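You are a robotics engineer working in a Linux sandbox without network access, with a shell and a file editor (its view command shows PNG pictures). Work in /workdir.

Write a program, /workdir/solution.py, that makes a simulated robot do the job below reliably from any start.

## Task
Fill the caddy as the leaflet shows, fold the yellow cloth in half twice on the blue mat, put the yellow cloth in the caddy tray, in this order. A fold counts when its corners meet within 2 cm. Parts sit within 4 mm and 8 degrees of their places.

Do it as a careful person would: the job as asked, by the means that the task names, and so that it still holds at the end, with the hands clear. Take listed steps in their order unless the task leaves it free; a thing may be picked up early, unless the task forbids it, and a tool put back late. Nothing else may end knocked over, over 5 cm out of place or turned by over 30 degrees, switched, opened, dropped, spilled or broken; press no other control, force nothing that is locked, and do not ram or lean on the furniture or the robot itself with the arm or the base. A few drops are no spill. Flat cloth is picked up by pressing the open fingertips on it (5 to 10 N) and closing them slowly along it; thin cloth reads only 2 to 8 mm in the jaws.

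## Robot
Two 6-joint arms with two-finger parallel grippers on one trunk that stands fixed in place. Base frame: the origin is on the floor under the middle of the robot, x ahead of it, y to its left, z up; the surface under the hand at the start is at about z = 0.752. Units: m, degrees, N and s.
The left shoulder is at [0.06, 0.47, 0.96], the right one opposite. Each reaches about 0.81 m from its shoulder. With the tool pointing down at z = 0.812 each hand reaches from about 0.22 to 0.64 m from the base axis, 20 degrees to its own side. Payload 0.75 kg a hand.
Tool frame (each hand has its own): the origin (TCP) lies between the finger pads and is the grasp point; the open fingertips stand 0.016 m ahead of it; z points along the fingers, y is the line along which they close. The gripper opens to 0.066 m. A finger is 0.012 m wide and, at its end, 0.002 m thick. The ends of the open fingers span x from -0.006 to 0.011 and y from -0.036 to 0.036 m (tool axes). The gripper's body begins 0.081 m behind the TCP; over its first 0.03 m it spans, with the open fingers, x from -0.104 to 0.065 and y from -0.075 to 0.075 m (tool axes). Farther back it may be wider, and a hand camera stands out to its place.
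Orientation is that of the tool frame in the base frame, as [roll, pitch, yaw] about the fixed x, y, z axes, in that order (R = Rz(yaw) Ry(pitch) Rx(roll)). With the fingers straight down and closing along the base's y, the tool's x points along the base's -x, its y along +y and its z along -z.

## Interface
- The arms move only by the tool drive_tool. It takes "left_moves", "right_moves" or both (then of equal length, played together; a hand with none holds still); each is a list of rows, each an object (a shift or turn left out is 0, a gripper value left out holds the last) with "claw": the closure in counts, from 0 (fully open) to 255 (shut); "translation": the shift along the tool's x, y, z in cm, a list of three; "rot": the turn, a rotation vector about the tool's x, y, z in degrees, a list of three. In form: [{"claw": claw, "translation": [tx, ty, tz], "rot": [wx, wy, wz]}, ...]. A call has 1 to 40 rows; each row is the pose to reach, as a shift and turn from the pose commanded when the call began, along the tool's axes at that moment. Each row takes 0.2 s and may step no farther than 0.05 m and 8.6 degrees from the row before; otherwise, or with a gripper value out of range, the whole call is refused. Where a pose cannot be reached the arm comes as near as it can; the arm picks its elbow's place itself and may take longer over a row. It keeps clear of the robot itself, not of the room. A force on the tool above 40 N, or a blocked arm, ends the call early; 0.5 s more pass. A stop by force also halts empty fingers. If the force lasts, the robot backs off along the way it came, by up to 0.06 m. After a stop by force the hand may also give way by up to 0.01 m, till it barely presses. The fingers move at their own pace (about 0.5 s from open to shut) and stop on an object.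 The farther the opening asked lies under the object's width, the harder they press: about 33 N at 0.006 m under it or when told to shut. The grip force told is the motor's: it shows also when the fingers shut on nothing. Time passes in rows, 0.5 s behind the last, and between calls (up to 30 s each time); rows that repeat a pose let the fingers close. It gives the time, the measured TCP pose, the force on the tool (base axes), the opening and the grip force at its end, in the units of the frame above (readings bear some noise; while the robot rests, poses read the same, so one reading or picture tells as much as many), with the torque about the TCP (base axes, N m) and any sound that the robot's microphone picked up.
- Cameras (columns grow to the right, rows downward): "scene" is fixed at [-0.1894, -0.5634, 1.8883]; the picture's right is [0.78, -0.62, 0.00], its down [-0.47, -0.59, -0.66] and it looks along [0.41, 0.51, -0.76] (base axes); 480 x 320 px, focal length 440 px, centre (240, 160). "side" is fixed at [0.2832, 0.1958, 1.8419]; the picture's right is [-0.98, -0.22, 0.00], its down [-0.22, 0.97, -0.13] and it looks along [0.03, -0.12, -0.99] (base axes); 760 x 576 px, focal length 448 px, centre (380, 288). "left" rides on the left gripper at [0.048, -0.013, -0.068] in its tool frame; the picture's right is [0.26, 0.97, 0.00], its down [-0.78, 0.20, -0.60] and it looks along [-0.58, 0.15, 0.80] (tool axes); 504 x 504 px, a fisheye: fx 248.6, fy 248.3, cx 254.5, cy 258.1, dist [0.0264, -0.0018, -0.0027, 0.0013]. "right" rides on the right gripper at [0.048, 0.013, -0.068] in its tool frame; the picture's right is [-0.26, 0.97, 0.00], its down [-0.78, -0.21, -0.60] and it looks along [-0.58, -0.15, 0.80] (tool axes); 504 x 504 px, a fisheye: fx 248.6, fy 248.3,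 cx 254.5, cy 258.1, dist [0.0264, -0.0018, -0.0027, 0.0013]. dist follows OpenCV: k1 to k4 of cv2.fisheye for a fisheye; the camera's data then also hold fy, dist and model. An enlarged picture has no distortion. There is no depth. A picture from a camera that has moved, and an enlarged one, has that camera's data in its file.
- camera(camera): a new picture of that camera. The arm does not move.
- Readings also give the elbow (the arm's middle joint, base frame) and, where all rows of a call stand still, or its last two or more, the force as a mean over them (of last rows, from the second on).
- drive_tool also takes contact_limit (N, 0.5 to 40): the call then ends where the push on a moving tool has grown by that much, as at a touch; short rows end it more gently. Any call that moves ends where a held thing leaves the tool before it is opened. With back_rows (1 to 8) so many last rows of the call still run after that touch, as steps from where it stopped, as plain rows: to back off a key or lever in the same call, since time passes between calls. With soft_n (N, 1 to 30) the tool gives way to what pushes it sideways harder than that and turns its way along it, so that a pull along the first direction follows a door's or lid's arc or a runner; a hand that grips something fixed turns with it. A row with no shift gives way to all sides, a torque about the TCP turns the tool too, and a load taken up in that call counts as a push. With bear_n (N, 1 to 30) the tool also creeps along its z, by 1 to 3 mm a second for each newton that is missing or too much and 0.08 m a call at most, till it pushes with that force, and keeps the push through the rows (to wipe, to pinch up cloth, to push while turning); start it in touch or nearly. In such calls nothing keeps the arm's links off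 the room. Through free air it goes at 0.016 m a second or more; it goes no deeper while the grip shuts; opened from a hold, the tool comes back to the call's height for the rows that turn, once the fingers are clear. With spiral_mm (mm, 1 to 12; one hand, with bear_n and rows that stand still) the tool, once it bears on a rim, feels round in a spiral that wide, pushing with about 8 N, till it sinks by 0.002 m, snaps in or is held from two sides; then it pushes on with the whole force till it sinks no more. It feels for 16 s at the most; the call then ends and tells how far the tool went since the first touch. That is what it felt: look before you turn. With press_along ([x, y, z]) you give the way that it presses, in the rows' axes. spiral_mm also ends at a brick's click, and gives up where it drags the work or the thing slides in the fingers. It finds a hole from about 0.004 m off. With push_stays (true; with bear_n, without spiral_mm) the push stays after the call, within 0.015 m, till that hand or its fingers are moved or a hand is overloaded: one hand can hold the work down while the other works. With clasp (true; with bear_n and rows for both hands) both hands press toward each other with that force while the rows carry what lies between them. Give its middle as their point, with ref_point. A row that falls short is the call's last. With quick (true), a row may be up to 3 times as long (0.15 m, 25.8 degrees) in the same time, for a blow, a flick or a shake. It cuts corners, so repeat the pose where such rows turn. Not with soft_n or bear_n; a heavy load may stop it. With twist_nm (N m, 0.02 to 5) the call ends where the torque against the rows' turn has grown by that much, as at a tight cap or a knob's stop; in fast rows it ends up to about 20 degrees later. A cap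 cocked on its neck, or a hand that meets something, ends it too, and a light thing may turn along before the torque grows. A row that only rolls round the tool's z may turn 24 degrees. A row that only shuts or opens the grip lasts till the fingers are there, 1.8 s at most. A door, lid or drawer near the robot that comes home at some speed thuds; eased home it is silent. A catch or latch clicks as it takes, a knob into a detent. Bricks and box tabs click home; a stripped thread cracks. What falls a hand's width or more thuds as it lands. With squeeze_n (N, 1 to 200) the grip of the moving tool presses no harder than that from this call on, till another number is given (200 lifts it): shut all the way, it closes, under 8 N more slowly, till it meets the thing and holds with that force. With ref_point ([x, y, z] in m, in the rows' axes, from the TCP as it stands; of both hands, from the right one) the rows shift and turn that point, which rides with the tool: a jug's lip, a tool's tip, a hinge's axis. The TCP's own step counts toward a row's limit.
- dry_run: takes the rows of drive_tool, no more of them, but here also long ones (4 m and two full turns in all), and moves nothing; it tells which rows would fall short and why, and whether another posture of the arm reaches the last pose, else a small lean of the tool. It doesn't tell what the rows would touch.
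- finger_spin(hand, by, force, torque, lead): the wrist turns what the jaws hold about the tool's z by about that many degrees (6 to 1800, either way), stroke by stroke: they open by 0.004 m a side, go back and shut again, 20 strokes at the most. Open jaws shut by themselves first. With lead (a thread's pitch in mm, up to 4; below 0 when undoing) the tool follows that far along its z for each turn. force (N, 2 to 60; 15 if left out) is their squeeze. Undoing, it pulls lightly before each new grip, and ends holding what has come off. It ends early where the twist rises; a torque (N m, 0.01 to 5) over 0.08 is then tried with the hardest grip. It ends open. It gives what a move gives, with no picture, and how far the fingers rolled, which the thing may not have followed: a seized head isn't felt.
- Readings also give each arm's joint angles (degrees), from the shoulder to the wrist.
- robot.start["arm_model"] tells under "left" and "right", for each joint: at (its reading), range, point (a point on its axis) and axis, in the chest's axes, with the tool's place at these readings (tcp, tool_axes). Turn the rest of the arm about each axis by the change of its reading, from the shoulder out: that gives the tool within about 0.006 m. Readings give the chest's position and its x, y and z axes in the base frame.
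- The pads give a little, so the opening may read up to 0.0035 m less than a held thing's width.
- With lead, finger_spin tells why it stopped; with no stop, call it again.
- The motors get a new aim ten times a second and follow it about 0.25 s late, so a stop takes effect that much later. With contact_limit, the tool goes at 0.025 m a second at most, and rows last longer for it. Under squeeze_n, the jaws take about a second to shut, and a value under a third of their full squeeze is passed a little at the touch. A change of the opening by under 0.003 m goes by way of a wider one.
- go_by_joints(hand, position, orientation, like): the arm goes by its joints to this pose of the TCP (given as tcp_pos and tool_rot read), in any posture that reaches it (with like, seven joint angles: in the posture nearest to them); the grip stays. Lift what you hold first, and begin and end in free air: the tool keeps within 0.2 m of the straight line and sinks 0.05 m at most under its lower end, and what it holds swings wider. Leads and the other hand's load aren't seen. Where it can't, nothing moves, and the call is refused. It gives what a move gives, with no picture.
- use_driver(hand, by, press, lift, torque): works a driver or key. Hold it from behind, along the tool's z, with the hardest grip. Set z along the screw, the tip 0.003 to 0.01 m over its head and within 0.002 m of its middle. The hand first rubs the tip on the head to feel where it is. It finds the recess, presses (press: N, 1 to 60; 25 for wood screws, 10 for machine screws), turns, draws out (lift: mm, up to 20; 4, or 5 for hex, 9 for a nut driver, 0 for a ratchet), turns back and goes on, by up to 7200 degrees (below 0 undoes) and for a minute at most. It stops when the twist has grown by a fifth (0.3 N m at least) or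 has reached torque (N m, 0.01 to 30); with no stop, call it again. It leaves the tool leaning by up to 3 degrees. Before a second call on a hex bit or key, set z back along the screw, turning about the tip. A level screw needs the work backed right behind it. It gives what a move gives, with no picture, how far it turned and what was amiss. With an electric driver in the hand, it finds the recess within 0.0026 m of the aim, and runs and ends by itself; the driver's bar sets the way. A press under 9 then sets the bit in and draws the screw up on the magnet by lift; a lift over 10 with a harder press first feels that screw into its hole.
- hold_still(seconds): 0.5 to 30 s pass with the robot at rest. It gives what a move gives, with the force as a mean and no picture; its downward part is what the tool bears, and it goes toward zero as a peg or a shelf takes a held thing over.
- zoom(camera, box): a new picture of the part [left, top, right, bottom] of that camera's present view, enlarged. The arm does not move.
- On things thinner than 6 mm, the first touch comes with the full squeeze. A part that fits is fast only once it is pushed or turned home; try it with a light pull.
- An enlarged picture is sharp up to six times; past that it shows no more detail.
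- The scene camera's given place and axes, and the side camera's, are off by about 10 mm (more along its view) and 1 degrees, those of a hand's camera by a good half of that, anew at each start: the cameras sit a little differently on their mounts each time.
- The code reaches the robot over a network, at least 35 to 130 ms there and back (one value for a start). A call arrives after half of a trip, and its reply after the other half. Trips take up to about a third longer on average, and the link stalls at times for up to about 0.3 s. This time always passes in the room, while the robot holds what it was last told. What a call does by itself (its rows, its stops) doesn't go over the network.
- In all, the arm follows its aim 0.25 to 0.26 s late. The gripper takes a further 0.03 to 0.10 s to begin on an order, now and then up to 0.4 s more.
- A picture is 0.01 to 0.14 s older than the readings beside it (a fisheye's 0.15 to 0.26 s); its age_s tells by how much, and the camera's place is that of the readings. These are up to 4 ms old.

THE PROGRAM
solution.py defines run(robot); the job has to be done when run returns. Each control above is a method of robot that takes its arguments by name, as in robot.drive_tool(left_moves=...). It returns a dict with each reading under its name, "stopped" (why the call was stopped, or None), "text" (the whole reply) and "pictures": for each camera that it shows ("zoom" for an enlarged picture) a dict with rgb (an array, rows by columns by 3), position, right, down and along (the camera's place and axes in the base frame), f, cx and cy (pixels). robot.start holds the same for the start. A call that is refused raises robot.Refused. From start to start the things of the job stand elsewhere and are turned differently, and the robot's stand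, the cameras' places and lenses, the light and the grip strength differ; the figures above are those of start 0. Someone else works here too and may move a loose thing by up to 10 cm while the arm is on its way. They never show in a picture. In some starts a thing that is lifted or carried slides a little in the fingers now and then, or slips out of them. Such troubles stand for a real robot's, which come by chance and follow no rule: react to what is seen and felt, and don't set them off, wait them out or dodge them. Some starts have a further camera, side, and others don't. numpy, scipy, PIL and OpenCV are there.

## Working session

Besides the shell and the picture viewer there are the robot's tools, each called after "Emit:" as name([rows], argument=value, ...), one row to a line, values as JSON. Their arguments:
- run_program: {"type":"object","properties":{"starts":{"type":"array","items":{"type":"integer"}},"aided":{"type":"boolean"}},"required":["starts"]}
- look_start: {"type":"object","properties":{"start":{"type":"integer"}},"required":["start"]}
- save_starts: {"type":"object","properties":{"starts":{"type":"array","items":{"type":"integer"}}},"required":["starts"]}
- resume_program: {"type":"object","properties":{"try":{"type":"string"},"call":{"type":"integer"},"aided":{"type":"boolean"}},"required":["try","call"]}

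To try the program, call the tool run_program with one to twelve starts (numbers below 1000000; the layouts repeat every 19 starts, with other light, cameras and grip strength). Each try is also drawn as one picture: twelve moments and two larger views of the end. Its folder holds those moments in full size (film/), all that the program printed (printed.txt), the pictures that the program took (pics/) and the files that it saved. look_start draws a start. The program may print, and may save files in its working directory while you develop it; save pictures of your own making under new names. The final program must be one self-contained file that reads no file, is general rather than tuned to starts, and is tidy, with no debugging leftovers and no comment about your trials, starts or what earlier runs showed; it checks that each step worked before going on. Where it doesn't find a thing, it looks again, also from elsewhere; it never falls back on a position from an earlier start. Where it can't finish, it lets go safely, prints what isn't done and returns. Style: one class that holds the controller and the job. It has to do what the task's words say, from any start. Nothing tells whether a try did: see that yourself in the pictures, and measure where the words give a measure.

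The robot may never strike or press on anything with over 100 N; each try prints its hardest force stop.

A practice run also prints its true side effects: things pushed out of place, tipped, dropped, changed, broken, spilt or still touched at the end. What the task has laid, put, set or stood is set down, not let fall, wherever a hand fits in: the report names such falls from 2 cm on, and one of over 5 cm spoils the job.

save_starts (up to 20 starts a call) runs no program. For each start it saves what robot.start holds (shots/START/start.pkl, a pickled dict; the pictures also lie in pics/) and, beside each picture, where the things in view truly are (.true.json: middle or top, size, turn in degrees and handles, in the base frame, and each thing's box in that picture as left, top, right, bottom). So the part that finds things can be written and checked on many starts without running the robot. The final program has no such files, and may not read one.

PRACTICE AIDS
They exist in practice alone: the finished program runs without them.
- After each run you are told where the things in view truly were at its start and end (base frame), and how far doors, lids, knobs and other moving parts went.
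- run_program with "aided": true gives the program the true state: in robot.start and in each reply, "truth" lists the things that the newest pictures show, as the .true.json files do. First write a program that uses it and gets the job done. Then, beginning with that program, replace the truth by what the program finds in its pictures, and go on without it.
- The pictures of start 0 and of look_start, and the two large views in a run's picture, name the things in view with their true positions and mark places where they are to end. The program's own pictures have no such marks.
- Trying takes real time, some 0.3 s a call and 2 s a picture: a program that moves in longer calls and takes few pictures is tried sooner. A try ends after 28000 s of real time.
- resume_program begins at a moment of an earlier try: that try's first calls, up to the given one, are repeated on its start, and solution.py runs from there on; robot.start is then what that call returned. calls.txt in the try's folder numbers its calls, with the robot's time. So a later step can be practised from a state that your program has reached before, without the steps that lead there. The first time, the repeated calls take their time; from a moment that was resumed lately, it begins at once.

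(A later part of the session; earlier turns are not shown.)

```bash
cd /workdir && cat src/e_setup.py src/f_cloth.py src/h_spread.py src/i_fold.py
```

```text
    # Getting ready

    def locate_mat(self, picture):
        """Put the origin at the middle of the mat, roughly, as a picture shows it."""
        mask = mat_mask(picture["image"])
        if mask.sum() < 600:
            return False
        xy = on_plane(picture, outline(mask)[0], MAT_TOP)
        middle, size, angle = cv2.minAreaRect(xy.astype(np.float32))
        if min(size) < 1.4 * MAT_HALF or max(size) > 2.7 * MAT_HALF:
            return False
        turn = rot(-UP * np.radians(wrap(angle, 90)))
        self.to_mat = (turn @ self.to_mat[0], turn @ (self.to_mat[1] - at(middle, 0)))
        return True

    def park_pose(self, hand):
        return at(self.shoulder(hand)[:2] + [0.3, -0.08 * SIDE[hand]], 1.03), frame(-15 * SIDE[hand])

    def park(self, *hands):
        """Take hands up and back to their own sides."""
        self.follow({hand: [self.within_reach(hand, raised(self.pose(hand), max(0.93 - self.pose(hand)[0][2], 0))),
                            self.park_pose(hand)] for hand in hands})

    def get_ready(self):
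        """Find the mat and calibrate both hands over it."""
        self.park(*HANDS)
        fixed = [name for name in ("side", "scene") if name in self.robot.start["pictures"]]
        if not any(self.locate_mat(self.snap(name)) for name in fixed):
            for hand in HANDS:
                self.move(hand, at(self.shoulder(hand)[:2] + [0.33, -0.33 * SIDE[hand]], 1.06), frame(), rest=2)
                found = self.locate_mat(self.snap(hand))
                self.park(hand)
                if found:
                    break
            else:
                raise RuntimeError("the blue mat was not found")
        for hand in ("right", "left"):
            side = SIDE[hand]
            for x, y, z, yaw in ((-0.09, -0.04, 0.93, 0), (-0.06, 0, 0.91, -20), (-0.1, 0.03, 0.92, -40)):
                spot = np.array([x, y if hand == "right" else y + 0.06, z])
                self.move(hand, spot, frame(side * yaw, self.lean(hand, spot), self.outward(hand, spot)), rest=2)
                if self.learn_eye(hand):
                    break
            else:
                raise RuntimeError(f"the {hand} fingertips were not found in the hand's camera")
            image = self.look(hand)["image"]
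            self.arm[hand].gain = MAT_COLOUR / np.median(image[mat_mask(image)], 0)
            if hand == "right":
                self.park(hand)


    # Handling cloth

    def tip(self, hand):
        position, axes = self.pose(hand)
        return position + TIP_AHEAD * axes[:, 2]

    def yaw(self, hand):
        return wrap(heading(self.pose(hand)[1][:, 1]) - 90)

    def tip_pose(self, hand, point, yaw):
        """The tool pose with the fingertips at a point, leaning no more than the reach needs."""
        for tilt in range(85):
            axes = frame(yaw, tilt, self.outward(hand, point))
            if np.linalg.norm(point - (WRIST_BEHIND + TIP_AHEAD) * axes[:, 2] - self.shoulder(hand)) < WRIST_REACH:
                return point - TIP_AHEAD * axes[:, 2], axes
        raise RuntimeError(f"the {hand} hand cannot reach {np.round(point, 3)}")

    def within_reach(self, hand, pose):
        """A pose, drawn level towards the shoulder as far as the arm's length demands."""
        wrist = pose[0] - WRIST_BEHIND * pose[1][:, 2] - self.shoulder(hand)
        excess = np.linalg.norm(wrist[:2]) - np.sqrt(0.592 ** 2 - wrist[2] ** 2)
        return pose[0] - at(unit(wrist[:2]) * max(excess, 0), 0), pose[1]

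    def follow_apart(self, paths, **options):
        """Follow way points unless they would bring the hands together."""
        poses = self.spaced(paths, 0.02)
        count = len(next(iter(poses.values())))
        least = min(hands_apart(*map(self.pose, HANDS)) - 0.002, 0.003)
        if any(hands_apart(*both) < least for both in zip(*[poses.get(hand, [self.pose(hand)] * count) for hand in HANDS])):
            raise RuntimeError("the hands would meet")
        return self.follow(paths, **options)

    def travel(self, hand, pose, clear=0.895, **options):
        """Go to a pose by way of a height that is clear of what stands on the table."""
        position, axes = self.pose(hand)
        way = [self.within_reach(hand, (at(p, clear), r)) for p, r in ((position, axes), pose) if p[2] < clear - 0.005]
        if np.linalg.norm((position - pose[0])[:2]) < 0.04:
            way = []
        if not self.follow_apart({hand: way + [pose]}, **options):
            raise RuntimeError(f"the {hand} hand was held up")

    def look_at(self, hand, xy, height, yaw=None):
        """A picture of a spot on the table from an open hand, its camera at some height."""
        yaw = self.outward(hand, xy) if yaw is None else yaw
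        for tilt in range(0, 60, 2):
            axes = frame(yaw, tilt, self.outward(hand, xy))
            sight = axes @ SIGHT
            position = at(xy, MAT_TOP) - sight * height / -sight[2] - axes @ self.arm[hand].eye
            if np.linalg.norm(position - WRIST_BEHIND * axes[:, 2] - self.shoulder(hand)) < WRIST_REACH:
                break
        self.travel(hand, (position, axes), rest=2, gap=FULL_GAP)
        return self.look(hand)

    def holds(self, hand):
        return self.grip + 0.0006 < self.gap(hand) < 0.012

    def scoop_poses(self, hand, pin, inward, yaw, gaps, layers):
        """Tool poses at several openings with one fingertip on the cloth at a point and the other on the ground before it."""
        thickness, most = self.stack[layers]
        rolls = np.minimum(np.arctan2(thickness, gaps), np.radians(most))
        points, yaw = self.obstacles(None), yaw + wrap(heading(inward) + 90 - yaw, 180)
        toward = yaw + 180 * (abs(wrap(yaw - self.outward(hand, pin))) > 90)
        for tilt in range(25):
            poses = []
            for gap, roll in zip(gaps, rolls):
                axes = rot(roll * at(along(heading(inward) - 90), 0)) @ frame(yaw, tilt, toward)
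                poses.append((pin + gap / 2 * at(-inward * np.cos(roll), np.sin(roll)) - TIP_AHEAD * axes[:, 2], axes))
            if all(np.linalg.norm(pose[0] - WRIST_BEHIND * pose[1][:, 2] - self.shoulder(hand)) < WRIST_REACH + 0.007
                   and hand_distance(points, pose, gap) > 0.001 for pose, gap in zip(poses, gaps)):
                return poses
        return None

    def scoop(self, hand, rim, inward, yaw, inside=0.024, layers=1, force=7):
        """Pin the cloth with one fingertip and slide the other against its rim; tells if it is held."""
        gaps = np.maximum((inside + 0.01) * np.r_[np.linspace(1, 0, 9), 0, 0], self.grip)
        for slant in (0, 15, -15, 30, -30, 40, -40):
            way = along(heading(inward) + slant)
            poses = self.scoop_poses(hand, at(rim + (inward + way) / 2 * inside, ground(rim, self.caddy)), way, yaw, gaps, layers)
            if poses:
                break
        else:
            return False
        above = raised(poses[0], 0.025)
        self.travel(hand, above, gap=gaps[0], rest=1)
        self.settle({hand: above}, 0.002)
        way = [raised(poses[0], height) for height in (0.018, 0.011, 0.007, 0.004, 0.001, 0.001)]
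        self.drive({hand: self.joint_path(hand, way + [raised(pose, 0.001) for pose in poses])},
                   np.r_[np.full(6, gaps[0]), gaps], np.r_[0, 0, 0, 0, force / 2, force + 0.3 * (np.arange(12) % 2)])
        self.follow({hand: [raised(self.pose(hand), 0.015)]}, pace=0.008, gap=self.grip, rest=1)
        return self.holds(hand)

    def carry(self, ways, **options):
        """Take the fingertips that hold the cloth through way points, each a position and a yaw."""
        self.carry_poses({hand: [self.tip_pose(hand, np.asarray(point, float), yaw) for point, yaw in way]
                          for hand, way in ways.items()}, **options)

    def carry_poses(self, paths, **options):
        if not self.follow_apart(paths, **options) or not all(self.holds(hand) for hand in paths):
            raise RuntimeError("the cloth slipped or caught")

    def release(self, sweeps, gap=0.028):
        """Open some hands, sweep each level by some way, and lift them off the cloth."""
        self.jaws(sweeps, gap, 2)
        self.follow({hand: [self.within_reach(hand, (self.pose(hand)[0] + at(sweep * np.ones(2), height), self.pose(hand)[1]))
                            for height in (0.003, 0.06)] for hand, sweep in sweeps.items()}, pace=0.015)

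    def put_cloth_down(self):
        """Let go of the cloth, laying it on the mat if it is in the air, and take the hands back."""
        for hand in sorted(HANDS, key=self.holds):
            if self.holds(hand):
                point = self.tip(hand)
                if not self.holds(HANDS[hand == "left"]) and (point[2] > 0.8 or point[1] < -MAT_HALF):
                    high = max(point[2], 0.95)
                    self.follow({hand: [self.tip_pose(hand, spot, self.yaw(hand)) for spot in (
                        at(point, high), np.array([-0.1, 0, high]), np.array([-0.05, 0.02, 0.785]))]})
                    self.cloth_at = np.array([-0.05, 0.02])
                self.release({hand: 0})
            self.park(hand)

    # Spreading the cloth

    def find_cloth(self, height=0.38):
        """A picture of the whole cloth from above, and its outline."""
        for spot in (self.cloth_at, (-0.02, 0.12), (0.02, 0.3), (-0.03, -0.25), (-0.1, 0.05)):
            self.cloth_at = np.array(spot)
            for _ in range(3):
                hand = HANDS[int(self.cloth_at[1] < -0.04)]
                self.make_room(hand)
                picture = self.look_at(hand, self.cloth_at, height, 0)
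                rim = cloth_outline(picture)
                if not len(rim):
                    break
                self.cloth_at, before = (rim.min(0) + rim.max(0)) / 2, self.cloth_at
                if np.linalg.norm(self.cloth_at - before) < 0.07:
                    return picture, rim
        raise RuntimeError("the yellow cloth was not found")

    def take_tip(self, hand, xy, away, yaw=None, beside=0.0):
        """Look closely at a tip of the cloth that points some way and scoop it up, or the edge beside it; gives the tip, or None."""
        yaw = self.outward(hand, xy) if yaw is None else yaw
        for inside in (0.024, 0.028, 0.032):
            picture = self.look_at(hand, xy, 0.17, yaw)
            tip = tip_near(picture, xy, away, 0.045)
            xy = tip.xy
            if beside:
                tip = tip_near(picture, xy - beside * away, along(heading(away) - 80), 0.8 * beside)
            if self.scoop(hand, tip.xy, tip.inward, yaw, inside):
                tip.tab = inside - 0.008
                return tip
        return None

    def draw_out(self, xy, away, goal):
        """Draw a tip of the cloth low over the table to a goal with the left hand, which pulls the edges behind it straight."""
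        self.make_room("left")
        if not self.take_tip("left", xy, away, -60):
            raise RuntimeError("a tip of the cloth could not be taken")
        start, end = self.tip("left"), at(goal, MAT_TOP + 0.01)
        inward = 55 if goal[1] < 0.05 else -30
        self.carry({"left": [(start + share * (end - start) + height * UP, inward - 90) for share, height in (
            (0.15, 0.045), (0.8, 0.045), (1, 0))]}, pace=0.025, rest=1)
        self.release({"left": -0.015 * along(inward)})
        self.cloth_at = goal + 0.2 * along(inward)

    def near_right(self):
        """A place on the mat where both hands can take a corner."""
        return self.shoulder("right")[:2] + [0.275, 0.49]

    def take_any_tip(self, picture, rim, attempt):
        """Take the cloth into the left hand by a tip that is sharp and near, another one at each attempt."""
        tips = []
        for away in along(np.arange(0, 360, 30)).T:
            tip = tip_near(picture, rim[np.argmax(rim @ away)], away, 0.01)
            reach = self.reach("left", tip.xy)
            if reach < 0.63 and all(np.linalg.norm(tip.xy - other[1]) > 0.03 for other in tips):
                tips.append((tip.angle / 180 + 15 * max(reach - 0.55, 0), tip.xy, -tip.inward))
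        tips.sort(key=lambda tip: tip[0])
        return any(self.take_tip("left", *tips[(attempt + k) % len(tips)][1:]) for k in range(min(len(tips), 2)))

    def fetch(self, picture, rim, attempt):
        """Pinch the cloth where it lies with the nearer hand and lay it on the near side of the mat."""
        spots = rim.mean(0) + disc(0.12, 0.015)
        spots = spots[on_cloth(picture, spots[:, None] + disc(0.025, 0.0125)).all(1)]
        hand = HANDS[int(rim[:, 1].mean() < 0)]
        self.make_room(hand)
        for xy in sorted(spots, key=lambda spot: self.reach(hand, spot))[attempt % 3::3][:6]:
            yaw = self.outward(hand, xy)
            if self.scoop(hand, xy - 0.015 * along(yaw + 90), along(yaw + 90), yaw, 0.035):
                self.carry({hand: [(at(xy, 1.12), yaw), ((-0.08, -0.08, 1.12), yaw), ((-0.08, 0, 0.9), yaw),
                                   ((-0.08, 0.08, 0.79), yaw)]})
                self.cloth_at = np.array([-0.08, 0.02])
                return self.release({hand: 0})

    def span(self):
        return np.linalg.norm(self.tip("left") - self.tip("right"))

    @staticmethod
    def pair(y, span, *stations):
        """Way points for both hands side by side; a station is their x, their z and how far they are turned inward."""
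        return {hand: [((x, y + SIDE[hand] * span / 2, z), -SIDE[hand] * turn) for x, z, turn in stations] for hand in HANDS}

    def hanging_length(self):
        """How far the cloth hangs down from the left hand, as the right one sees it."""
        self.move("right", np.array([-0.17, -0.36, 0.92]), frame(70, 20), rest=2, gap=FULL_GAP)
        picture, top = self.snap("right"), self.tip("left")
        parts = blobs(cloth_mask(picture["image"]), 200)
        if not parts:
            raise RuntimeError("the cloth does not hang from the left hand")
        way = rays(picture, outline(parts[0])[0])
        reach = way[:, :2] @ (top - picture["eye"])[:2] / (way[:, :2] ** 2).sum(1)
        return np.clip(top[2] - (picture["eye"][2] + reach * way[:, 2]).min(), 0.15, 0.4)

    def stretch(self, y, most):
        """Lift the cloth with both hands and part them to a span, or until it is taut; gives their span."""
        lifted = {hand: [(self.tip(hand) + 0.08 * UP, -SIDE[hand] * 90 if self.span() > 0.25 else self.yaw(hand))] for hand in HANDS}
        for span in np.maximum(most - np.array([0.045, 0.02, 0]), LEAST_SPAN):
            ways = self.pair(y, span, (-0.12, 1.07, 90))
            self.carry({hand: lifted.pop(hand, []) + way for hand, way in ways.items()}, rest=1)
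            if span - self.span() > 0.012:
                return max(self.span() - 0.005, LEAST_SPAN)
        return span

    def trail(self, y, span, drop, end):
        """Draw the cloth that hangs from both hands onto the mat, away from the robot."""
        x, z = -0.2, MAT_TOP + drop
        self.cloth_at = np.array([-0.05, y])
        self.carry(self.pair(y, span, (x, 1.07, 90), (x, z + 0.008, 90)), rest=2)
        self.carry(self.pair(y, span, (x + 0.07, z - 0.03, 90), (x + 0.16, z - 0.1, 90), (end, 0.84, 90)), pace=0.025, rest=1)

    def lay_down(self, y, span):
        """Lower the held edge behind the part that lies on the mat, and let go of it."""
        self.carry(self.pair(y, span, (0.02, 0.775, 90)))
        self.release(dict.fromkeys(HANDS, 0))

    def spread(self, picture, rim, attempt):
        """Take the cloth hand over hand by its lowest corners; gives the places of two neighbouring ones, or None."""
        self.make_room("left")
        if not self.take_any_tip(picture, rim, attempt):
            return self.fetch(picture, rim, attempt)
        start, way = self.shoulder("right")[:2] + [0.29, 0.37], along(72)
        self.carry({"left": [(self.tip("left") + 0.25 * UP, -30), (at(start, 1.2), -30)]}, rest=1)
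        drop = self.hanging_length()
        self.cloth_at = start + 0.2 * way
        self.carry({"left": [(at(start + ahead * way, MAT_TOP + height), -30) for ahead, height in (
            (0, drop + 0.012), (0.09, drop - 0.03), (0.19, drop - 0.1), (drop + 0.04, 0.03))]}, pace=0.025)
        if drop < 0.28:
            return self.release({"left": 0})
        # Held by two opposite corners, the cloth would hang with the other two on top of each other.
        by_corner = drop > 0.37
        xy = tip_near(self.look_at("right", start + 0.07 * way, 0.27), start, -way, 0.25).xy
        if not self.take_tip("right", xy, -way, beside=0.055 * by_corner):
            raise RuntimeError("the cloth's lowest corner could not be taken")
        span = drop - 0.025 - 0.035 * by_corner
        y = max(FOLD_Y, span / 2 - 0.115)
        span = self.stretch(y, span)
        self.trail(y, span, 0.24, 0.06)
        self.lay_down(y, span)
        rim = self.find_cloth()[1]
        goal = self.near_right() if by_corner else np.array([-0.15, 0.13])
        self.draw_out(rim[np.argmin(rim[:, 0])], along(180), goal)
        rim = self.find_cloth()[1]
        return [rim[np.argmax(rim @ along(way))] for way in ((105, -135) if by_corner else (150, -100))]

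    # Folding the cloth

    def near_ends(self, picture, rim, attempt):
        """The places of two tips on the cloth's near side, one for each hand, after bringing them within reach; or None."""
        ends = [rim[np.argmax(rim @ along(way))] for way in (150, -150)]
        if self.poor_rounds < 2 and self.reach("right", ends[1]) > 0.62 and self.reach("left", ends[1]) < 0.6:
            self.draw_out(ends[1], along(-125), self.near_right())
            picture, rim = self.find_cloth()
            ends = [rim[np.argmax(rim @ along(way))] for way in (150, -150)]
        if self.poor_rounds < 2 and ends[0][1] - ends[1][1] > 0.12 and max(map(self.reach, HANDS, ends)) < 0.62:
            return ends
        self.poor_rounds = 0
        return self.spread(picture, rim, attempt)

    def take_ends(self, ends):
        """Take one tip of the cloth into each hand, the left one making room for the right; gives the tips as they lay."""
        left = self.take_tip("left", ends[0], along(140), -135)
        apart = self.tip("left")[:2] - ends[1]
        if left and np.linalg.norm(apart) < 0.235:
            self.carry({"left": [(at(ends[1] + 0.245 * unit(apart), 0.81), -140)]}, pace=0.02, rest=1)
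        right = left and self.take_tip("right", ends[1], along(-140), 135)
        if not right:
            raise RuntimeError("a corner of the cloth could not be taken")
        return left, right

    def fold_once(self, ends):
        """Draw the cloth out flat by two tips and, if all four corners are flat, fold it; tells if it came to that."""
        self.poor_rounds += 1
        held = self.take_ends(ends)
        span = self.stretch(FOLD_Y, CORNER_SPAN)
        self.trail(FOLD_Y, span, 0.28, 0.1)
        self.carry(self.pair(FOLD_Y, span, (0.055, 0.857, 100), (0.01, 0.862, 110)), pace=0.02, rest=2)
        tips = [tip_near(self.look(hand), np.array([-0.14, FOLD_Y + SIDE[hand] * CLOTH_SIDE / 2]), along(135 * SIDE[hand]), 0.2)
                for hand in HANDS]
        self.trailing = held, tips
        astray = max(flaw(tips), *(abs(tip.xy[0] + 0.145) / 0.035 for tip in tips))
        if astray < 3:
            self.poor_rounds, self.good_rounds = 0, self.good_rounds + 1
        if max(flaw(held), astray) > min(0.6 + 0.3 * self.good_rounds, 3):
            self.lay_down(FOLD_Y, span)
            return False
        self.lay_on(held, tips)
        return True

    def lay_on(self, held, tips):
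        """Lay the two held corners on the two that lie on the mat."""
        turn = heading(tips[0].xy - tips[1].xy) - 90
        inward = {hand: along(turn - 45 * SIDE[hand]) for hand in HANDS}
        goals = {hand: (at(tip.xy + corner.tab * inward[hand], MAT_TOP + 0.008), turn - 135 * SIDE[hand])
                 for hand, corner, tip in zip(HANDS, held, tips)}
        self.carry({hand: [(goal + at(back * along(turn), height), yaw + SIDE[hand] * short) for back, height, short in (
            (0.07, 0.08, 10), (0.025, 0.04, 0), (0, 0, 0))] for hand, (goal, yaw) in goals.items()}, pace=0.018, rest=1)
        self.settle({hand: self.tip_pose(hand, *goal) for hand, goal in goals.items()}, 0.0015)
        self.release({hand: -self.fold_sweep * way for hand, way in inward.items()})
        self.cloth_at = (tips[0].xy + tips[1].xy) / 2 + CLOTH_SIDE / 4 * along(turn)

    def folded(self, picture, rim, folds):
        """The cloth's four corners if it lies as a neat rectangle of the size that some folds give, else None."""
        corners = four_corners(rim)
        sides = np.linalg.norm(corners - np.roll(corners, -1, 0), axis=1)
        self.measured = sides, misshape(rim, corners)
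        if np.abs(sides - CLOTH_SIDE / np.tile([folds, 2], 2)).max() < 0.03 and misshape(rim, corners) < 0.025:
            return corners
        return None

    def take_side(self, hand, ends, layers, way):
        """Scoop up all layers on the hand's own side of the folded cloth, some way from its near end; gives the side's heading."""
        yaw, side = heading(ends[1] - ends[0]), SIDE[hand]
        self.make_room(hand)
        for inside in (0.032, 0.036):
            picture = self.look_at(hand, ends.mean(0), 0.2, 0)
            ends = np.array([tip_near(picture, xy, along(yaw + side * turn), 0.04).xy for xy, turn in zip(ends, (135, 45))])
            yaw = heading(ends[1] - ends[0])
            spot, out = ends[0] + way * along(yaw), along(yaw + side * 90)
            rim = (cloth_outline(picture) - spot) @ np.array([along(yaw), out]).T
            spot = spot + out * rim[(np.abs(rim) < [0.008, 0.03]).all(1), 1].max(initial=-0.01)
            if self.scoop(hand, spot, -out, yaw, inside, layers):
                return yaw
        raise RuntimeError("the folded cloth could not be taken")

    def fold_again(self, corners):
        """Lay the left end of the folded strip on its right end."""
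        first, last = self.take_side("left", corners[[0, 3]], 2, self.fold_way), heading(corners[2] - corners[1])
        start, yaw = self.tip("left"), self.yaw("left")
        end = at(corners[1] + (self.fold_way - 0.005) * along(last) + 0.024 * along(last + 90), MAT_TOP + 0.012)
        self.carry({"left": [(start + share * (end - start) + height * UP, yaw + share * (last - first)) for share, height in (
            (0.1, 0.05), (0.3, 0.095), (0.5, 0.11), (0.7, 0.095), (0.9, 0.05), (1, 0))]}, pace=0.02, rest=1)
        self.settle({"left": self.tip_pose("left", end, yaw + last - first)}, 0.002, 2)
        self.release({"left": 0.025 * along(last - 90)})
        self.cloth_at = corners[1:3].mean(0) + CLOTH_SIDE / 4 * along(last + 90)

    def tray(self):
        """The middle of the tray's floor and the caddy's heading."""
        origin, axes = self.caddy
        return origin[:2] + axes[:2, :2] @ TRAY_MIDDLE, heading(axes[:, 0])

    def stow(self, corners):
        """Lift the folded cloth by its open side and draw it over the tray's rim onto its floor."""
        first, (middle, last) = self.take_side("right", corners[[1, 2]], 4, self.stow_way), self.tray()
        start, axes = self.tip("right"), self.pose("right")[1]
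        turned_axes = rot(UP * np.radians(last - first)) @ axes
        goal = middle + (self.stow_way - CLOTH_SIDE / 4) * along(last)
        way = [(at(start[:2] + ahead * along(first - 90), z), axes) for ahead, z in ((0.005, 0.8), (0.035, 0.84))]
        way += [(at(goal + ahead * along(last - 90), z), turned_axes) for ahead, z in (
            (-0.06, 0.845), (0, 0.84), (0.026, 0.81), (0.042, 0.782), (0.047, 0.766))]
        self.carry_poses({"right": [(point - TIP_AHEAD * held[:, 2], held) for point, held in way]}, pace=0.018, rest=1)
        self.release({"right": 0.018 * along(last - 90)}, 0.024)
        self.cloth_at = middle

    def fold_and_stow(self):
        """Work on the cloth step by step, each chosen by a new look at it, until it lies folded twice in the tray."""
        folds = self.poor_rounds = self.good_rounds = 0
        for attempt in range(self.attempts):
            try:
                picture, rim = self.find_cloth(0.3 if folds else 0.38)
                corners = self.folded(picture, rim, folds) if folds else None
                if corners is None:
                    folds, ends = 0, self.near_ends(picture, rim, attempt)
                    folds = int(bool(ends) and self.fold_once(ends))
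                elif folds == 1:
                    self.fold_again(corners)
                    folds = 2
                elif np.linalg.norm(corners.mean(0) - self.tray()[0]) > 0.03:
                    self.stow(corners)
                else:
                    return
            except (RuntimeError, self.robot.Refused) as trouble:
                print(trouble)
                self.put_cloth_down()
        raise RuntimeError("the cloth does not lie folded twice in the tray")
```

```bash
cd /workdir && cat dev/cl4.py dev/e28.py dev/dbg.py dev/build.sh dev/mock2.py
```

```text
def cl(j,c=(0.0,0.06),half=0.28,tag='',keep=False):
    j.top(c,half)
    if not keep: j.pics.pop()
    if not j.truth: return
    c=j.truth['yellow cloth'];C=np.array(c['own_corners'])-j.origin();D=np.linalg.norm(C[:,None]-C,axis=-1)
    say('  cloth',tag,mm(C).round().astype(int).tolist(),'d',mm(D[np.triu_indices(4,1)]).round().astype(int).tolist(),c['lies_open'],c['top_z']);return C

import re
def print(*a): say('ERR',*[str(x)[:200] for x in a])
CaddyJob.grip=0.0;CaddyJob.stack={1:(0.0027,3),2:(0.0054,13),4:(0.009,28)};CaddyJob.fold_sweep=0;CaddyJob.fold_way=0.0725;CaddyJob.stow_way=0.0725;CaddyJob.attempts=12
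traced('scoop',lambda j,r,h,xy,u,*a:(r,mm(xy).round().tolist(),round(heading(u)),'tilt',int(np.degrees(np.arccos(-j.pose(h)[1][2,2]))),j.gap(h),j.now[h+'_gripper_force']))
traced('stretch',lambda j,r,*a:(int(mm(r)),int(mm(j.span()))));traced('hanging_length',lambda j,r,*a:int(mm(r)))
traced('fold_once',lambda j,r,*a:(r,[(mm(t.xy).round().astype(int).tolist(),int(t.angle)) for t in j.trailing[1]],'held',[int(t.angle) for t in j.trailing[0]],[round(float(flaw(t)),1) for t in j.trailing]))
traced('folded',lambda j,r,*a:(r is not None,mm(j.measured[0]).round().tolist(),float(mm(j.measured[1]))))
traced('fetch')
def after(name):
    base=getattr(Dbg,name)
    def f(j,*a,**k):
        r=base(j,*a,**k);cl(j,tag=name);return r
    setattr(Dbg,name,f)
for n in('draw_out','spread','fold_once','fold_again','stow','put_cloth_down'): after(n)
_fo=Dbg.folded
def fo(j,p,rim,folds):
    r=_fo(j,p,rim,folds);j.close_up(p['camera'],at(rim.mean(0),MAT_TOP),0.2/folds+0.01);return r
Dbg.folded=fo
_do=Dbg.draw_out
def do(j,*a):
    g=j.grip;j.grip=0.0005
    try: return _do(j,*a)
    finally: j.grip=g
Dbg.draw_out=do
def variants(j):
    m=re.search(r'start(\d+)',os.getcwd());n=int(m.group(1)) if m else int(abs(j.fixed['scene']['position'][0])*1e4)
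    j.grip=[0,0.0005][n%2];j.fold_sweep=[0,0.015][n//2%2];j.fold_way=[0.0725,0.056][(n+n//2+n//4)%2];j.stack={1:(0.0027,3),2:(0.0054,13),4:[(0.009,28),(0.008,20),(0.011,35)][n%3]}
    say('VARIANT',n,os.getcwd(),j.grip,j.fold_sweep,j.fold_way,j.stack[4])
def experiment(j):
    if not j.placed:
        j.get_ready();j.fill_caddy();j.park(*HANDS);j.checkpoint('filled');j.dump();os.rename('log.pkl','items.pkl');del j.pics[:]
    variants(j);cl(j,tag='start');j.fold_and_stow();j.park(*HANDS);cl(j,tag='end')
_fc=Dbg.find_cloth
def fc(j,*a):
    j.t0=getattr(j,'t0',j.now['time_s'])
    if j.now['time_s']-j.t0>480 and not (a and a[0]<0.35): raise TimeoutError
    return _fc(j,*a)
Dbg.find_cloth=fc

import pickle, os, time, traceback
np.set_printoptions(precision=4, suppress=True, linewidth=200)
OUT = open('out.txt', 'w')
def say(*a): OUT.write(' '.join(map(str, a)) + '\n'); OUT.flush()
def mm(v): return np.round(np.asarray(v) * 1000, 1)
class Dbg(CaddyJob):
    n = 0; pics = []; truth = None
    def snap(self, camera, box=None):
        p = super().snap(camera, box)
        p['q'] = self.arm[camera].q.copy() if camera in HANDS else None
        p['n'] = len(self.pics); p['t'] = self.now['time_s']; self.pics.append(p)
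        return p
    def take(self, reply):
        super().take(reply)
        if reply.get('truth'): self.truth = {**(self.truth or {}), **{t['name']: t for t in reply['truth']}}
        if reply.get('stopped'): say('   stopped', reply['time_s'], reply['stopped'][:90])
    def drive(self, paths, *a, **o):
        ok = super().drive(paths, *a, **o)
        for h, P in paths.items():
            miss = np.linalg.norm(self.true_pose(h, P[-1])[0] - self.pose(h)[0])
            if ok and miss > 0.03: say('   MISS', h, mm(miss), self.now['text'][:160].replace('\n', ' '))
        return ok
    def learn_pose(self, p):
        a = self.pose(p['camera']); super().learn_pose(p); b = self.pose(p['camera'])
        if p['edge_fit'] < 0.8 or np.linalg.norm(b[0] - a[0]) > 0.003: say('   look', p['n'], p['camera'], 'fit %.2f sur %.1f' % (p['edge_fit'], p.get('surprise', 0)), 'd', mm(b[0] - a[0]), np.degrees(turn_of(b[1] @ a[1].T)).round(2))
    def origin(self): return at(self.truth['blue mat']['top'], 0)
    def show(self, h, tag=''):
        r = self.now; say(tag, 't', r['time_s'], h, mm(self.pose(h)[0]), 'F', r[h + '_force'], 'gap', r[h + '_finger_gap'], r[h + '_gripper_force'])
    def top(self, c=(0, 0), half=0.27, cam='side', z=0.76):
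        cam = cam if cam in self.fixed else 'scene'; p = self.fixed[cam]; P = at(c, z); P = self.to_mat[0].T @ (P - self.to_mat[1])
        d = P - p['position']; z = d @ p['along']; u = p['f'] * (d @ p['right']) / z + p['cx']; v = p['f'] * (d @ p['down']) / z + p['cy']; k = p['f'] * half / z
        H, W = p['rgb'].shape[:2]
        return self.snap(cam, [max(0, u - k), max(0, v - k), min(W, u + k), min(H, v + k)])
    def checkpoint(self, name):
        self.take(self.robot.hold_still(seconds=0.5))
        d = {k: v for k, v in self.__dict__.items() if k not in ('robot', 'now')}
        d.pop('last_fit', 0); pickle.dump(d, open(f'ck_{name}.pkl', 'wb')); say('CHECKPOINT', name, self.now['time_s'])
    @classmethod
    def begin(cls, robot, ck=None):
        if robot.start['time_s'] > 0:
            import glob
            for f in sorted(glob.glob('/workdir/runs/*/out.txt')):
                for l in open(f):
                    w = l.split()
                    if w[:1] == ['CHECKPOINT'] and abs(float(w[2]) - robot.start['time_s']) < 0.051:
                        g = os.path.dirname(f) + f'/ck_{w[1]}.pkl'; d = pickle.load(open(g, 'rb')); k = cls.__new__(cls); k.__dict__.update(d)
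                        if all(np.abs(d['arm'][h].q - np.radians(robot.start[h + '_joint angles'])[JOINTS]).max() < 0.01 for h in HANDS): ck = g
            say('FROM', ck)
        if ck is None:
            j = cls(robot); j.fixed = {k: v for k, v in robot.start['pictures'].items() if k not in HANDS}; return j
        j = cls.__new__(cls); j.__dict__.update(pickle.load(open(ck, 'rb'))); j.robot = robot; j.take(robot.start)
        j.placed = [i for i in ITEMS if i.name in [o.name for o in j.placed]]
        for h in HANDS:
            if not hasattr(j.arm[h], 'view'): j.arm[h].view = dict(rgb=np.zeros((504, 504, 3), np.uint8), f=248.6, fy=248.3, cx=254.5, cy=258.1, dist=[0.0264, -0.0018, -0.0027, 0.0013], model='fisheye')
        return j
    def dump(self):
        pickle.dump(dict(pics=[{k: v for k, v in p.items() if k not in ('image', 'labels', 'known')} for p in self.pics], arm=self.arm, to_mat=self.to_mat, truth=self.truth), open('log.pkl', 'wb'))
def run(robot):
    j = None
    try: j = Dbg.begin(robot, globals().get('CK')); experiment(j)
    except Exception: say(traceback.format_exc()[-1800:])
    try: j.dump()
    except Exception: say(traceback.format_exc()[-600:])
NAMES=dict(zip([i.name for i in ITEMS],['screen mist bottle','dusting brush','swab box','lens pen','dropper bottle']))
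def traced(name,fmt=None):
    base=getattr(CaddyJob,name)
    def f(self,*a,**k):
        r=base(self,*a,**k);say('%6.1f'%self.now['time_s'],name,*[getattr(x,'name',x) for x in a if isinstance(x,(str,SimpleNamespace))],'->',fmt(self,r,*a) if fmt else r,'p%d'%(len(self.pics)-1));return r
    setattr(Dbg,name,f)
def true_of(j,item):
    t=(j.truth or {}).get(NAMES[item.name]);return None if t is None else np.array(t['centre'])-j.origin()
def f_grasp(j,r,h,item):
    if r is None: return 'LOST gap %.4f'%j.gap(h)
    p=r;pose=p['known'][0][1];sc=j.last_fit[1][0] if j.last_fit[0] is p else -1;p['fit']=(item.name,pose);t=true_of(j,item)
    return 'sc %.2f gap %.1f foot %s tilt %s'%(sc,j.gap(h)*1000,mm(j.grasp[0]),np.degrees(j.grasp[1][:2,2]).round(1))+('' if t is None else ' err %s T%s'%(mm(pose[0]+pose[1][:,2]*item.height/2-t),j.truth[NAMES[item.name]]['tilt']))
Dbg.last_fit=(None,)
traced('in_socket');traced('next_step',lambda j,r,it:(r[0],r[1] and mm(r[1][0]).round().tolist(),'from',mm(j.seen[it.name][0]).round().tolist(),'up' if is_upright(j.seen[it.name]) else 'LYING'))
traced('enter_socket',lambda j,r,it:r is not None)
traced('check_grasp',f_grasp)
traced('pick',lambda j,r,h,it,g:(r,mm(j.pose(h)[0]).round().tolist(),round(heading(j.pose(h)[1][:,1])-90),mm(j.grasp[0]).tolist() if r else None,j.gap(h)))
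for n in('survey',): traced(n)
traced('insert',lambda j,r,it:(r,round(float(getattr(j,'caddy_score',0)),2),mm(j.socket(it)[0]).tolist()))
traced('locate_caddy',lambda j,r:(mm(j.caddy[0]).tolist(),round(heading(j.caddy[1][:,0]),2)))
traced('let_go',lambda j,r,h,it:mm(compose(j.at_release,j.grasp)[0]).tolist() if j.grasp else None)
_lg=Dbg.let_go
def lg(j,h,*a): j.at_release=j.pose(h);return _lg(j,h,*a)
Dbg.let_go=lg
#!/bin/bash
# usage: build.sh experiment.py ...
cd /workdir; cat $(ls src/*.py | grep -v z_run) dev/dbg.py "$@" > solution.py; mkdir -p /tmp/chk; cd /tmp/chk; python3 -c "import runpy;runpy.run_path('/workdir/solution.py');print('LOAD OK')"
python3 /workdir/dev/lint.py
from mock import *
CaddyJob.grip=0.0;CaddyJob.stack={1:(0.0027,3),2:(0.0054,13),4:(0.011,35)};CaddyJob.fold_sweep=0.015;CaddyJob.fold_way=0.056;CaddyJob.stow_way=0.0725;CaddyJob.attempts=6
class M2(Mock):
    robot=SimpleNamespace(Refused=KeyError)
    def drive(s,paths,*a,**k):
        r=super().drive(paths,*a,**k);s.low('apart',hands_apart(s.pose('left'),s.pose('right')));return r
    def draw_out(s,xy,away,goal):
        super().draw_out(xy,away,goal);w=55 if goal[1]<0.05 else -30;B=goal-0.016*along(w);s.poly=B+np.array([[0,0],0.29*along(w-22),0.36*along(w),0.16*along(w+45)]) if xy[1]>0.2 or w>0 else np.array([B,B+0.29*along(-56),[0.1,0.0],[0.04,0.2]])
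    def low(s,k,v):
        if v<s.worst.get(k,(9e9,))[0]: s.worst[k]=(round(float(v),3),'.'.join(dict.fromkeys(f.name for f in traceback.extract_stack()[2:-1] if f.name not in('drive','play','follow','follow_apart','carry_poses','<genexpr>'))))
    def fold_once(s,e):
        r=super().fold_once(e);s.poly=rect(-0.142,0.003 if r else 0.085,FOLD_Y-0.145,FOLD_Y+0.145,s.skew);return r
    def fold_again(s,c):
        super().fold_again(c);s.poly=rect(-0.142,0.003,FOLD_Y-0.145,FOLD_Y,s.skew)
    def stow(s,c):
        super().stow(c);s.poly=rect(-0.1375,0.0075,-0.3825,-0.2375)
    def hanging_length(s):
        s.move("right",np.array([-0.17,-0.36,0.92]),frame(70,20),rest=2,gap=FULL_GAP);T=s.shoulder('right')[:2]+[0.31,0.44];s.poly=T+np.array([[0,0],0.07*along(30),0.3*along(65),0.3*along(80),0.07*along(115)]);return s.drop
    def trail(s,y,span,drop,end):
        CaddyJob.trail(s,y,span,drop,end);s.poly=np.array([[-0.08,y],[0.05,y-0.17],[0.05,y+0.17]]) if drop<0.25 else rect(end-0.242,end+0.05,y-0.145,y+0.145,s.skew)
    def put_cloth_down(s):
        print("  in",[f.name for f in traceback.extract_tb(sys.exc_info()[2])][:5]);super().put_cloth_down()
if __name__=='__main__':
  for shift,drop,skew in(((0,0),0.36,4),((0,0.05),0.4,-4),((-0.05,-0.05),0.3,5),((-0.05,0.05),0.39,0)):
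    for what in 'fs':
      j=M2(np.array(shift));j.robot=M2.robot;j.drop=drop;j.skew=skew;j.cloth_at=np.array([0.05,0.3])
      try:
        j.poly=np.array([[0,0.376],[0.008,0.272],[0.193,0.209],[0.197,0.414]])
        if what=='f': j.fold_and_stow()
        else: j.poor_rounds=j.good_rounds=0;j.fold_once(j.spread(*j.find_cloth(),0))
        print('ok',what,round(j.t))
      except Exception as e: print("FAIL",e,[f.name for f in traceback.extract_tb(sys.exc_info()[2])][:6])
      print(shift,{k:v for k,v in j.worst.items() if v[0]<dict(room=0.004,apart=0.02,J6=12,J7=25).get(k,0.003)})
```

```bash
cd /workdir && cat src/b_geo.py; cat dev/s.py dev/f1.py dev/w.py
```

```text
def rot(vector):
    return cv2.Rodrigues(np.asarray(vector, float))[0]


def turn_of(matrix):
    return Rotation.from_matrix(matrix).as_rotvec()


def unit(vector):
    return vector / (np.linalg.norm(vector, axis=-1, keepdims=True) + 1e-12)


def heading(vector):
    return np.degrees(np.arctan2(vector[1], vector[0]))


def along(degrees):
    return np.array([np.cos(np.radians(degrees)), np.sin(np.radians(degrees))])


def wrap(degrees, period=360):
    return (degrees + period / 2) % period - period / 2


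def at(xy, z):
    return np.array([xy[0], xy[1], z])


def frame(yaw=0.0, tilt=0.0, toward=None):
    """Tool axes: fingers down, the camera looking along yaw, then leaned towards a heading."""
    lean = np.radians(tilt) * at(along((yaw if toward is None else toward) - 90), 0)
    return rot(lean) @ rot(UP * np.radians(yaw)) @ np.diag([-1.0, 1.0, -1.0])


def claw(gap):
    return int(round(255 * np.clip(1 - gap / FULL_GAP, 0, 1)))


def box_distance(xy, half, radius):
    """Signed distance from the outline of a rectangle with rounded corners."""
    q = np.abs(xy) - (np.asarray(half) - radius)
    return np.linalg.norm(np.maximum(q, 0), axis=-1) + np.minimum(q.max(-1), 0) - radius


def lens(picture, angle):
    k = picture["dist"]
    return 1 + k[0] * angle ** 2 + k[1] * angle ** 4 + k[2] * angle ** 6 + k[3] * angle ** 8


def project(picture, points):
    """Pixel indices (column, row) of points."""
    x, y, z = np.moveaxis((np.asarray(points) - picture["eye"]) @ picture["axes"], -1, 0)
    if picture.get("model") == "fisheye":
        radius = np.hypot(x, y) + 1e-12
        angle = np.arctan2(radius, z)
        bounded = np.minimum(angle, 1.4)
        scale = angle * lens(picture, bounded) / radius
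    else:
        scale = 1 / np.maximum(z, 1e-3)
    return np.stack([picture["f"] * x * scale + picture["cx"],
                     picture.get("fy", picture["f"]) * y * scale + picture["cy"]], -1) - 0.5


def rays(picture, pixels):
    """Unit directions through pixel indices."""
    pixels = np.asarray(pixels, float) + 0.5
    x = (pixels[..., 0] - picture["cx"]) / picture["f"]
    y = (pixels[..., 1] - picture["cy"]) / picture.get("fy", picture["f"])
    radius = np.hypot(x, y) + 1e-12
    angle = np.arctan(radius)
    if picture.get("model") == "fisheye":
        for _ in range(5):
            angle = radius / lens(picture, angle)
    sine = np.sin(angle) / radius
    return np.stack([x * sine, y * sine, np.cos(angle)], -1) @ picture["axes"].T


def on_plane(picture, pixels, z):
    """Where the rays through pixels meet a level plane."""
    way = rays(picture, pixels)
    return picture["eye"][:2] + way[..., :2] * (z - picture["eye"][2]) / np.minimum(way[..., 2:], -0.02)


def sample(image, pixels):
    """Bilinear samples of an image, zero outside of it."""
    flat = np.asarray(pixels, np.float32).reshape(-1, 2)
    padded = np.resize(flat, (-(-len(flat) // 1024), 1024, 2))
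    values = cv2.remap(image, padded, None, cv2.INTER_LINEAR)
    return values.reshape(-1, *image.shape[2:])[:len(flat)].reshape(*pixels.shape[:-1], *image.shape[2:])


def blobs(mask, least):
    """The connected parts of a mask that have some size, the largest first."""
    _, labels, stats, _ = cv2.connectedComponentsWithStats(mask.astype(np.uint8))
    return [labels == k for k in 1 + np.argsort(-stats[1:, 4]) if stats[k, 4] >= least]


def opened(mask, size=3):
    return cv2.morphologyEx(mask.astype(np.uint8), cv2.MORPH_OPEN, np.ones((size, size), np.uint8)) > 0


def outline(mask):
    """Boundary pixels of a mask and the outward normals there."""
    found = cv2.findContours(mask.astype(np.uint8), cv2.RETR_LIST, cv2.CHAIN_APPROX_NONE)[0]
    if not found:
        return np.zeros((0, 2)), np.zeros((0, 2))
    pixels = np.concatenate([c[:, 0] for c in found])
    rows, columns = np.gradient(cv2.GaussianBlur(mask.astype(np.float32), (0, 0), 2))
    return pixels.astype(float), -unit(np.stack([columns, rows], -1)[pixels[:, 1], pixels[:, 0]])


def mat_mask(image):
    """The blue mat: the largest blue patch and all others of the same tint."""
    total = image.sum(2) + 10
    parts = blobs(opened(((image[..., 2] - image[..., 0]) / total > 0.15) & (total > 80)), 150)
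    tints = [unit(np.median(image[part], 0)) for part in parts]
    return sum((p for p, t in zip(parts, tints) if np.abs(t - tints[0]).max() < 0.045),
               np.zeros(total.shape)) > 0


def mat_edge(image):
    """Sub-pixel points where the mat borders on the bare table."""
    mask = mat_mask(image)
    if not mask.any():
        return np.zeros((0, 2))
    pixels, normals = outline(mask)
    steps = np.arange(-4, 5.01, 0.5)
    colours = sample(image, pixels[:, None] + steps[:, None] * normals[:, None])
    inner, outer = colours[:, 0], colours[:, -1]
    good = ((outer[:, 0] - outer[:, 2] > 0.02 * outer.sum(1)) & (outer[:, 0] > 1.5 * inner[:, 0])
            & (outer[:, 2] > 0.5 * outer[:, 0])
            & (np.abs(unit(inner) - unit(np.median(image[mask], 0))).max(1) < 0.06))
    blue = (colours[..., 2] - colours[..., 0])[good]
    share = np.clip((blue - blue[:, -1:]) / (blue[:, :1] - blue[:, -1:] + 1e-6), 0, 1)
    return pixels[good] + (steps[0] + (share[:, 1:] + share[:, :-1]).sum(1) / 4)[:, None] * normals[good]


def cloth_mask(image):
    red, green, blue = np.moveaxis(image, -1, 0)
    return opened((blue < 0.58 * green) & (green > 0.68 * red) & (green < 1.1 * red) & (green > 22))


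def cloth_outline(picture, z=MAT_TOP + 0.002):
    """Where the cloth's outline in a hand's picture lies, taken to be at one height; the fingers' outline is left out."""
    pixels, normals = outline(sum(blobs(cloth_mask(picture["image"]), 200), np.zeros(picture["rgb"].shape[:2])))
    rim, beyond = on_plane(picture, pixels, z), on_plane(picture, pixels + 6 * normals, z)
    free = clear_of_fingers(picture, np.c_[beyond, np.full(len(beyond), z)])
    return rim[free & (rim[:, 0] < 0.27) & (np.abs(rim) < 0.6).all(1)]


def on_cloth(picture, xy, z=MAT_TOP + 0.002):
    """Whether a picture shows cloth at each of some points."""
    points = np.concatenate([xy, np.full((*xy.shape[:-1], 1), z)], -1)
    return sample(cloth_mask(picture["image"]).astype(np.float32), project(picture, points)) > 0.5


def disc(radius, step=0.001):
    grid = np.stack(np.meshgrid(*[np.arange(-radius, radius + step / 2, step)] * 2), -1).reshape(-1, 2)
    return grid[np.linalg.norm(grid, axis=1) <= radius]


def tip_near(picture, xy, away, radius=0.07):
    """The cloth's farthest tip in some direction round a place: where it is, the way into the cloth, and its angle."""
    rim = cloth_outline(picture)
    rim = rim[np.linalg.norm(rim - xy, axis=1) < radius]
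    if not len(rim):
        raise RuntimeError("the cloth is not where it was")
    tip, around = rim[np.argmax(rim @ away)], disc(0.035)
    covered = on_cloth(picture, tip + around)
    return SimpleNamespace(xy=tip, inward=unit(around[covered].sum(0)), angle=360 * covered.mean())


def flaw(tips):
    """How far two tips are from being flat corners at the ends of one side; under 1 they look perfect."""
    return max(abs(np.linalg.norm(tips[0].xy - tips[1].xy) - SEEN_SIDE) / 0.014, *(abs(tip.angle - 95) / 13 for tip in tips))


def four_corners(rim):
    """The corners of an outline that is roughly a rectangle: near left, near right, far right and far left."""
    turn = wrap(cv2.minAreaRect(rim.astype(np.float32))[2], 90)
    return np.array([rim[np.argmax(rim @ along(turn + way))] for way in (135, -135, -45, 45)])


def misshape(rim, corners):
    """How far an outline strays from the straight sides between its corners."""
    return np.percentile([abs(cv2.pointPolygonTest(corners.astype(np.float32), (float(x), float(y)), True))
                          for x, y in rim[::3]], 97)
import sys,re,glob
# compact cloth log: s.py run [starts] [maxlines]
r=int(sys.argv[1]);S=sys.argv[2].split(',') if len(sys.argv)>2 and sys.argv[2]!='all' else [d.split('start')[1] for d in sorted(glob.glob(f'runs/{r:03d}_*'))];N=int(sys.argv[3]) if len(sys.argv)>3 else 99
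for s in S:
    T=open(f'runs/{r:03d}_start{s}/out.txt').read()
    if 'VARIANT' not in T: print('==',s,T[-300:]);continue
    L=T.split('VARIANT')[1].split('\n');o=[];cur=''
    for l in L[1:]:
        m=re.match(r'\s*([\d.]+) (\w+) (\w*) ?-> (.*) p(\d+)',l)
        if m:
            try: v=eval(m[4])
            except Exception: v=m[4]
            if m[2]=='scoop': cur+=' %s%s%d'%(m[3][0].upper(),'' if v[0] else 'x',round(v[5]*1e4))
            elif m[2]=='stretch': cur+=' s%d'%v[1]
            elif m[2]=='hanging_length': cur+=' hang%d'%v
            elif m[2]=='fold_once': cur+=' held%s trail%s x%s fl%s %s p%s'%(v[3],[t[1] for t in v[1]],[t[0][0] for t in v[1]],v[4],'FOLD' if v[0] else '',m[5])
            elif m[2]=='folded': o.append(' check %s %s %s p%s'%(v[0],[int(x) for x in v[1]],v[2],m[5]))
            else: cur+=' '+m[2]+str(v)
        elif l.startswith('  cloth') and l.split()[1] not in('start','spread'):
            d=eval(l[l.index(' d [')+3:l.rindex(']')+1]);t=l.split()[1]
            if t=='draw_out': cur+=' DRAW'
            else: o.append(cur+' '+('' if t=='fold_once' else t)+(' d%s'%sorted(d)[:2 if t=='fold_once' else 6] if 'FOLD' in cur or t in('fold_again','stow','end','pat','tidy') else ''));cur=''
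        elif l.startswith('ERR'): cur+=' !'+l[4:40]
        elif 'stopped' in l: cur+=' STOP('+l.split(':')[1][:14]+')' if ':' in l else ' STOP'
        elif 'Error' in l and not l.startswith(' '): cur+=' '+l[:60]
    print('==',s,L[0].split(None,2)[2]);print('\n'.join(x.replace(', ',',') for x in (o+[cur])[:N]))
import sys,re,glob,numpy as np
for d in sorted(glob.glob(f'runs/{int(sys.argv[1]):03d}_*')):
    T=open(d+'/out.txt').read()
    if 'VARIANT' not in T: continue
    L=T.split('VARIANT')[1].split('\n');f=None
    for l in L:
        m=re.match(r'\s*([\d.]+) fold_once -> (.*) p(\d+)',l)
        if m: f=eval(m[2]);n=m[3]
        if l.startswith('  cloth'):
            C=np.array(eval(l[l.index('[['):l.index(']]')+2]));t=l.split()[1]
            if t=='fold_once' and f and f[0]:
                o=[]
                for tip in f[1]:
                    k=np.argsort(np.linalg.norm(C[:,:2]-tip[0],axis=1))[:2];k=k[np.argsort(C[k,2])];o.append('low%s top%s'%((C[k[0]]-[*tip[0],753]).tolist(),(C[k[1]]-[*tip[0],753]).tolist()))
                print(d[-3:],*L[0].split()[2:4],'p'+n,' | '.join(o).replace(', ',','))
            if t in sys.argv[2:]: print('     ',t,(C[np.argsort(C[:,2])]-[0,0,753]).tolist())
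from lib import *
# w.py size run:start:idx,idx ...
S=int(sys.argv[1]);ims=[];lab=[]
for a in sys.argv[2:]:
    r,s,I=a.split(':');L=pickle.load(open(f'runs/{int(r):03d}_start{s}/log.pkl','rb'))['pics']
    for i in eval('['+I+']'):
        im=bgr(L[i]);k=S/max(im.shape[:2]);ims.append(cv2.resize(im,None,fx=k,fy=k,interpolation=cv2.INTER_AREA));lab.append(f"{s}/{i} {L[i]['t']:.0f}")
mont(ims,min(len(ims),1600//S),'v/a.png',labels=lab)
```

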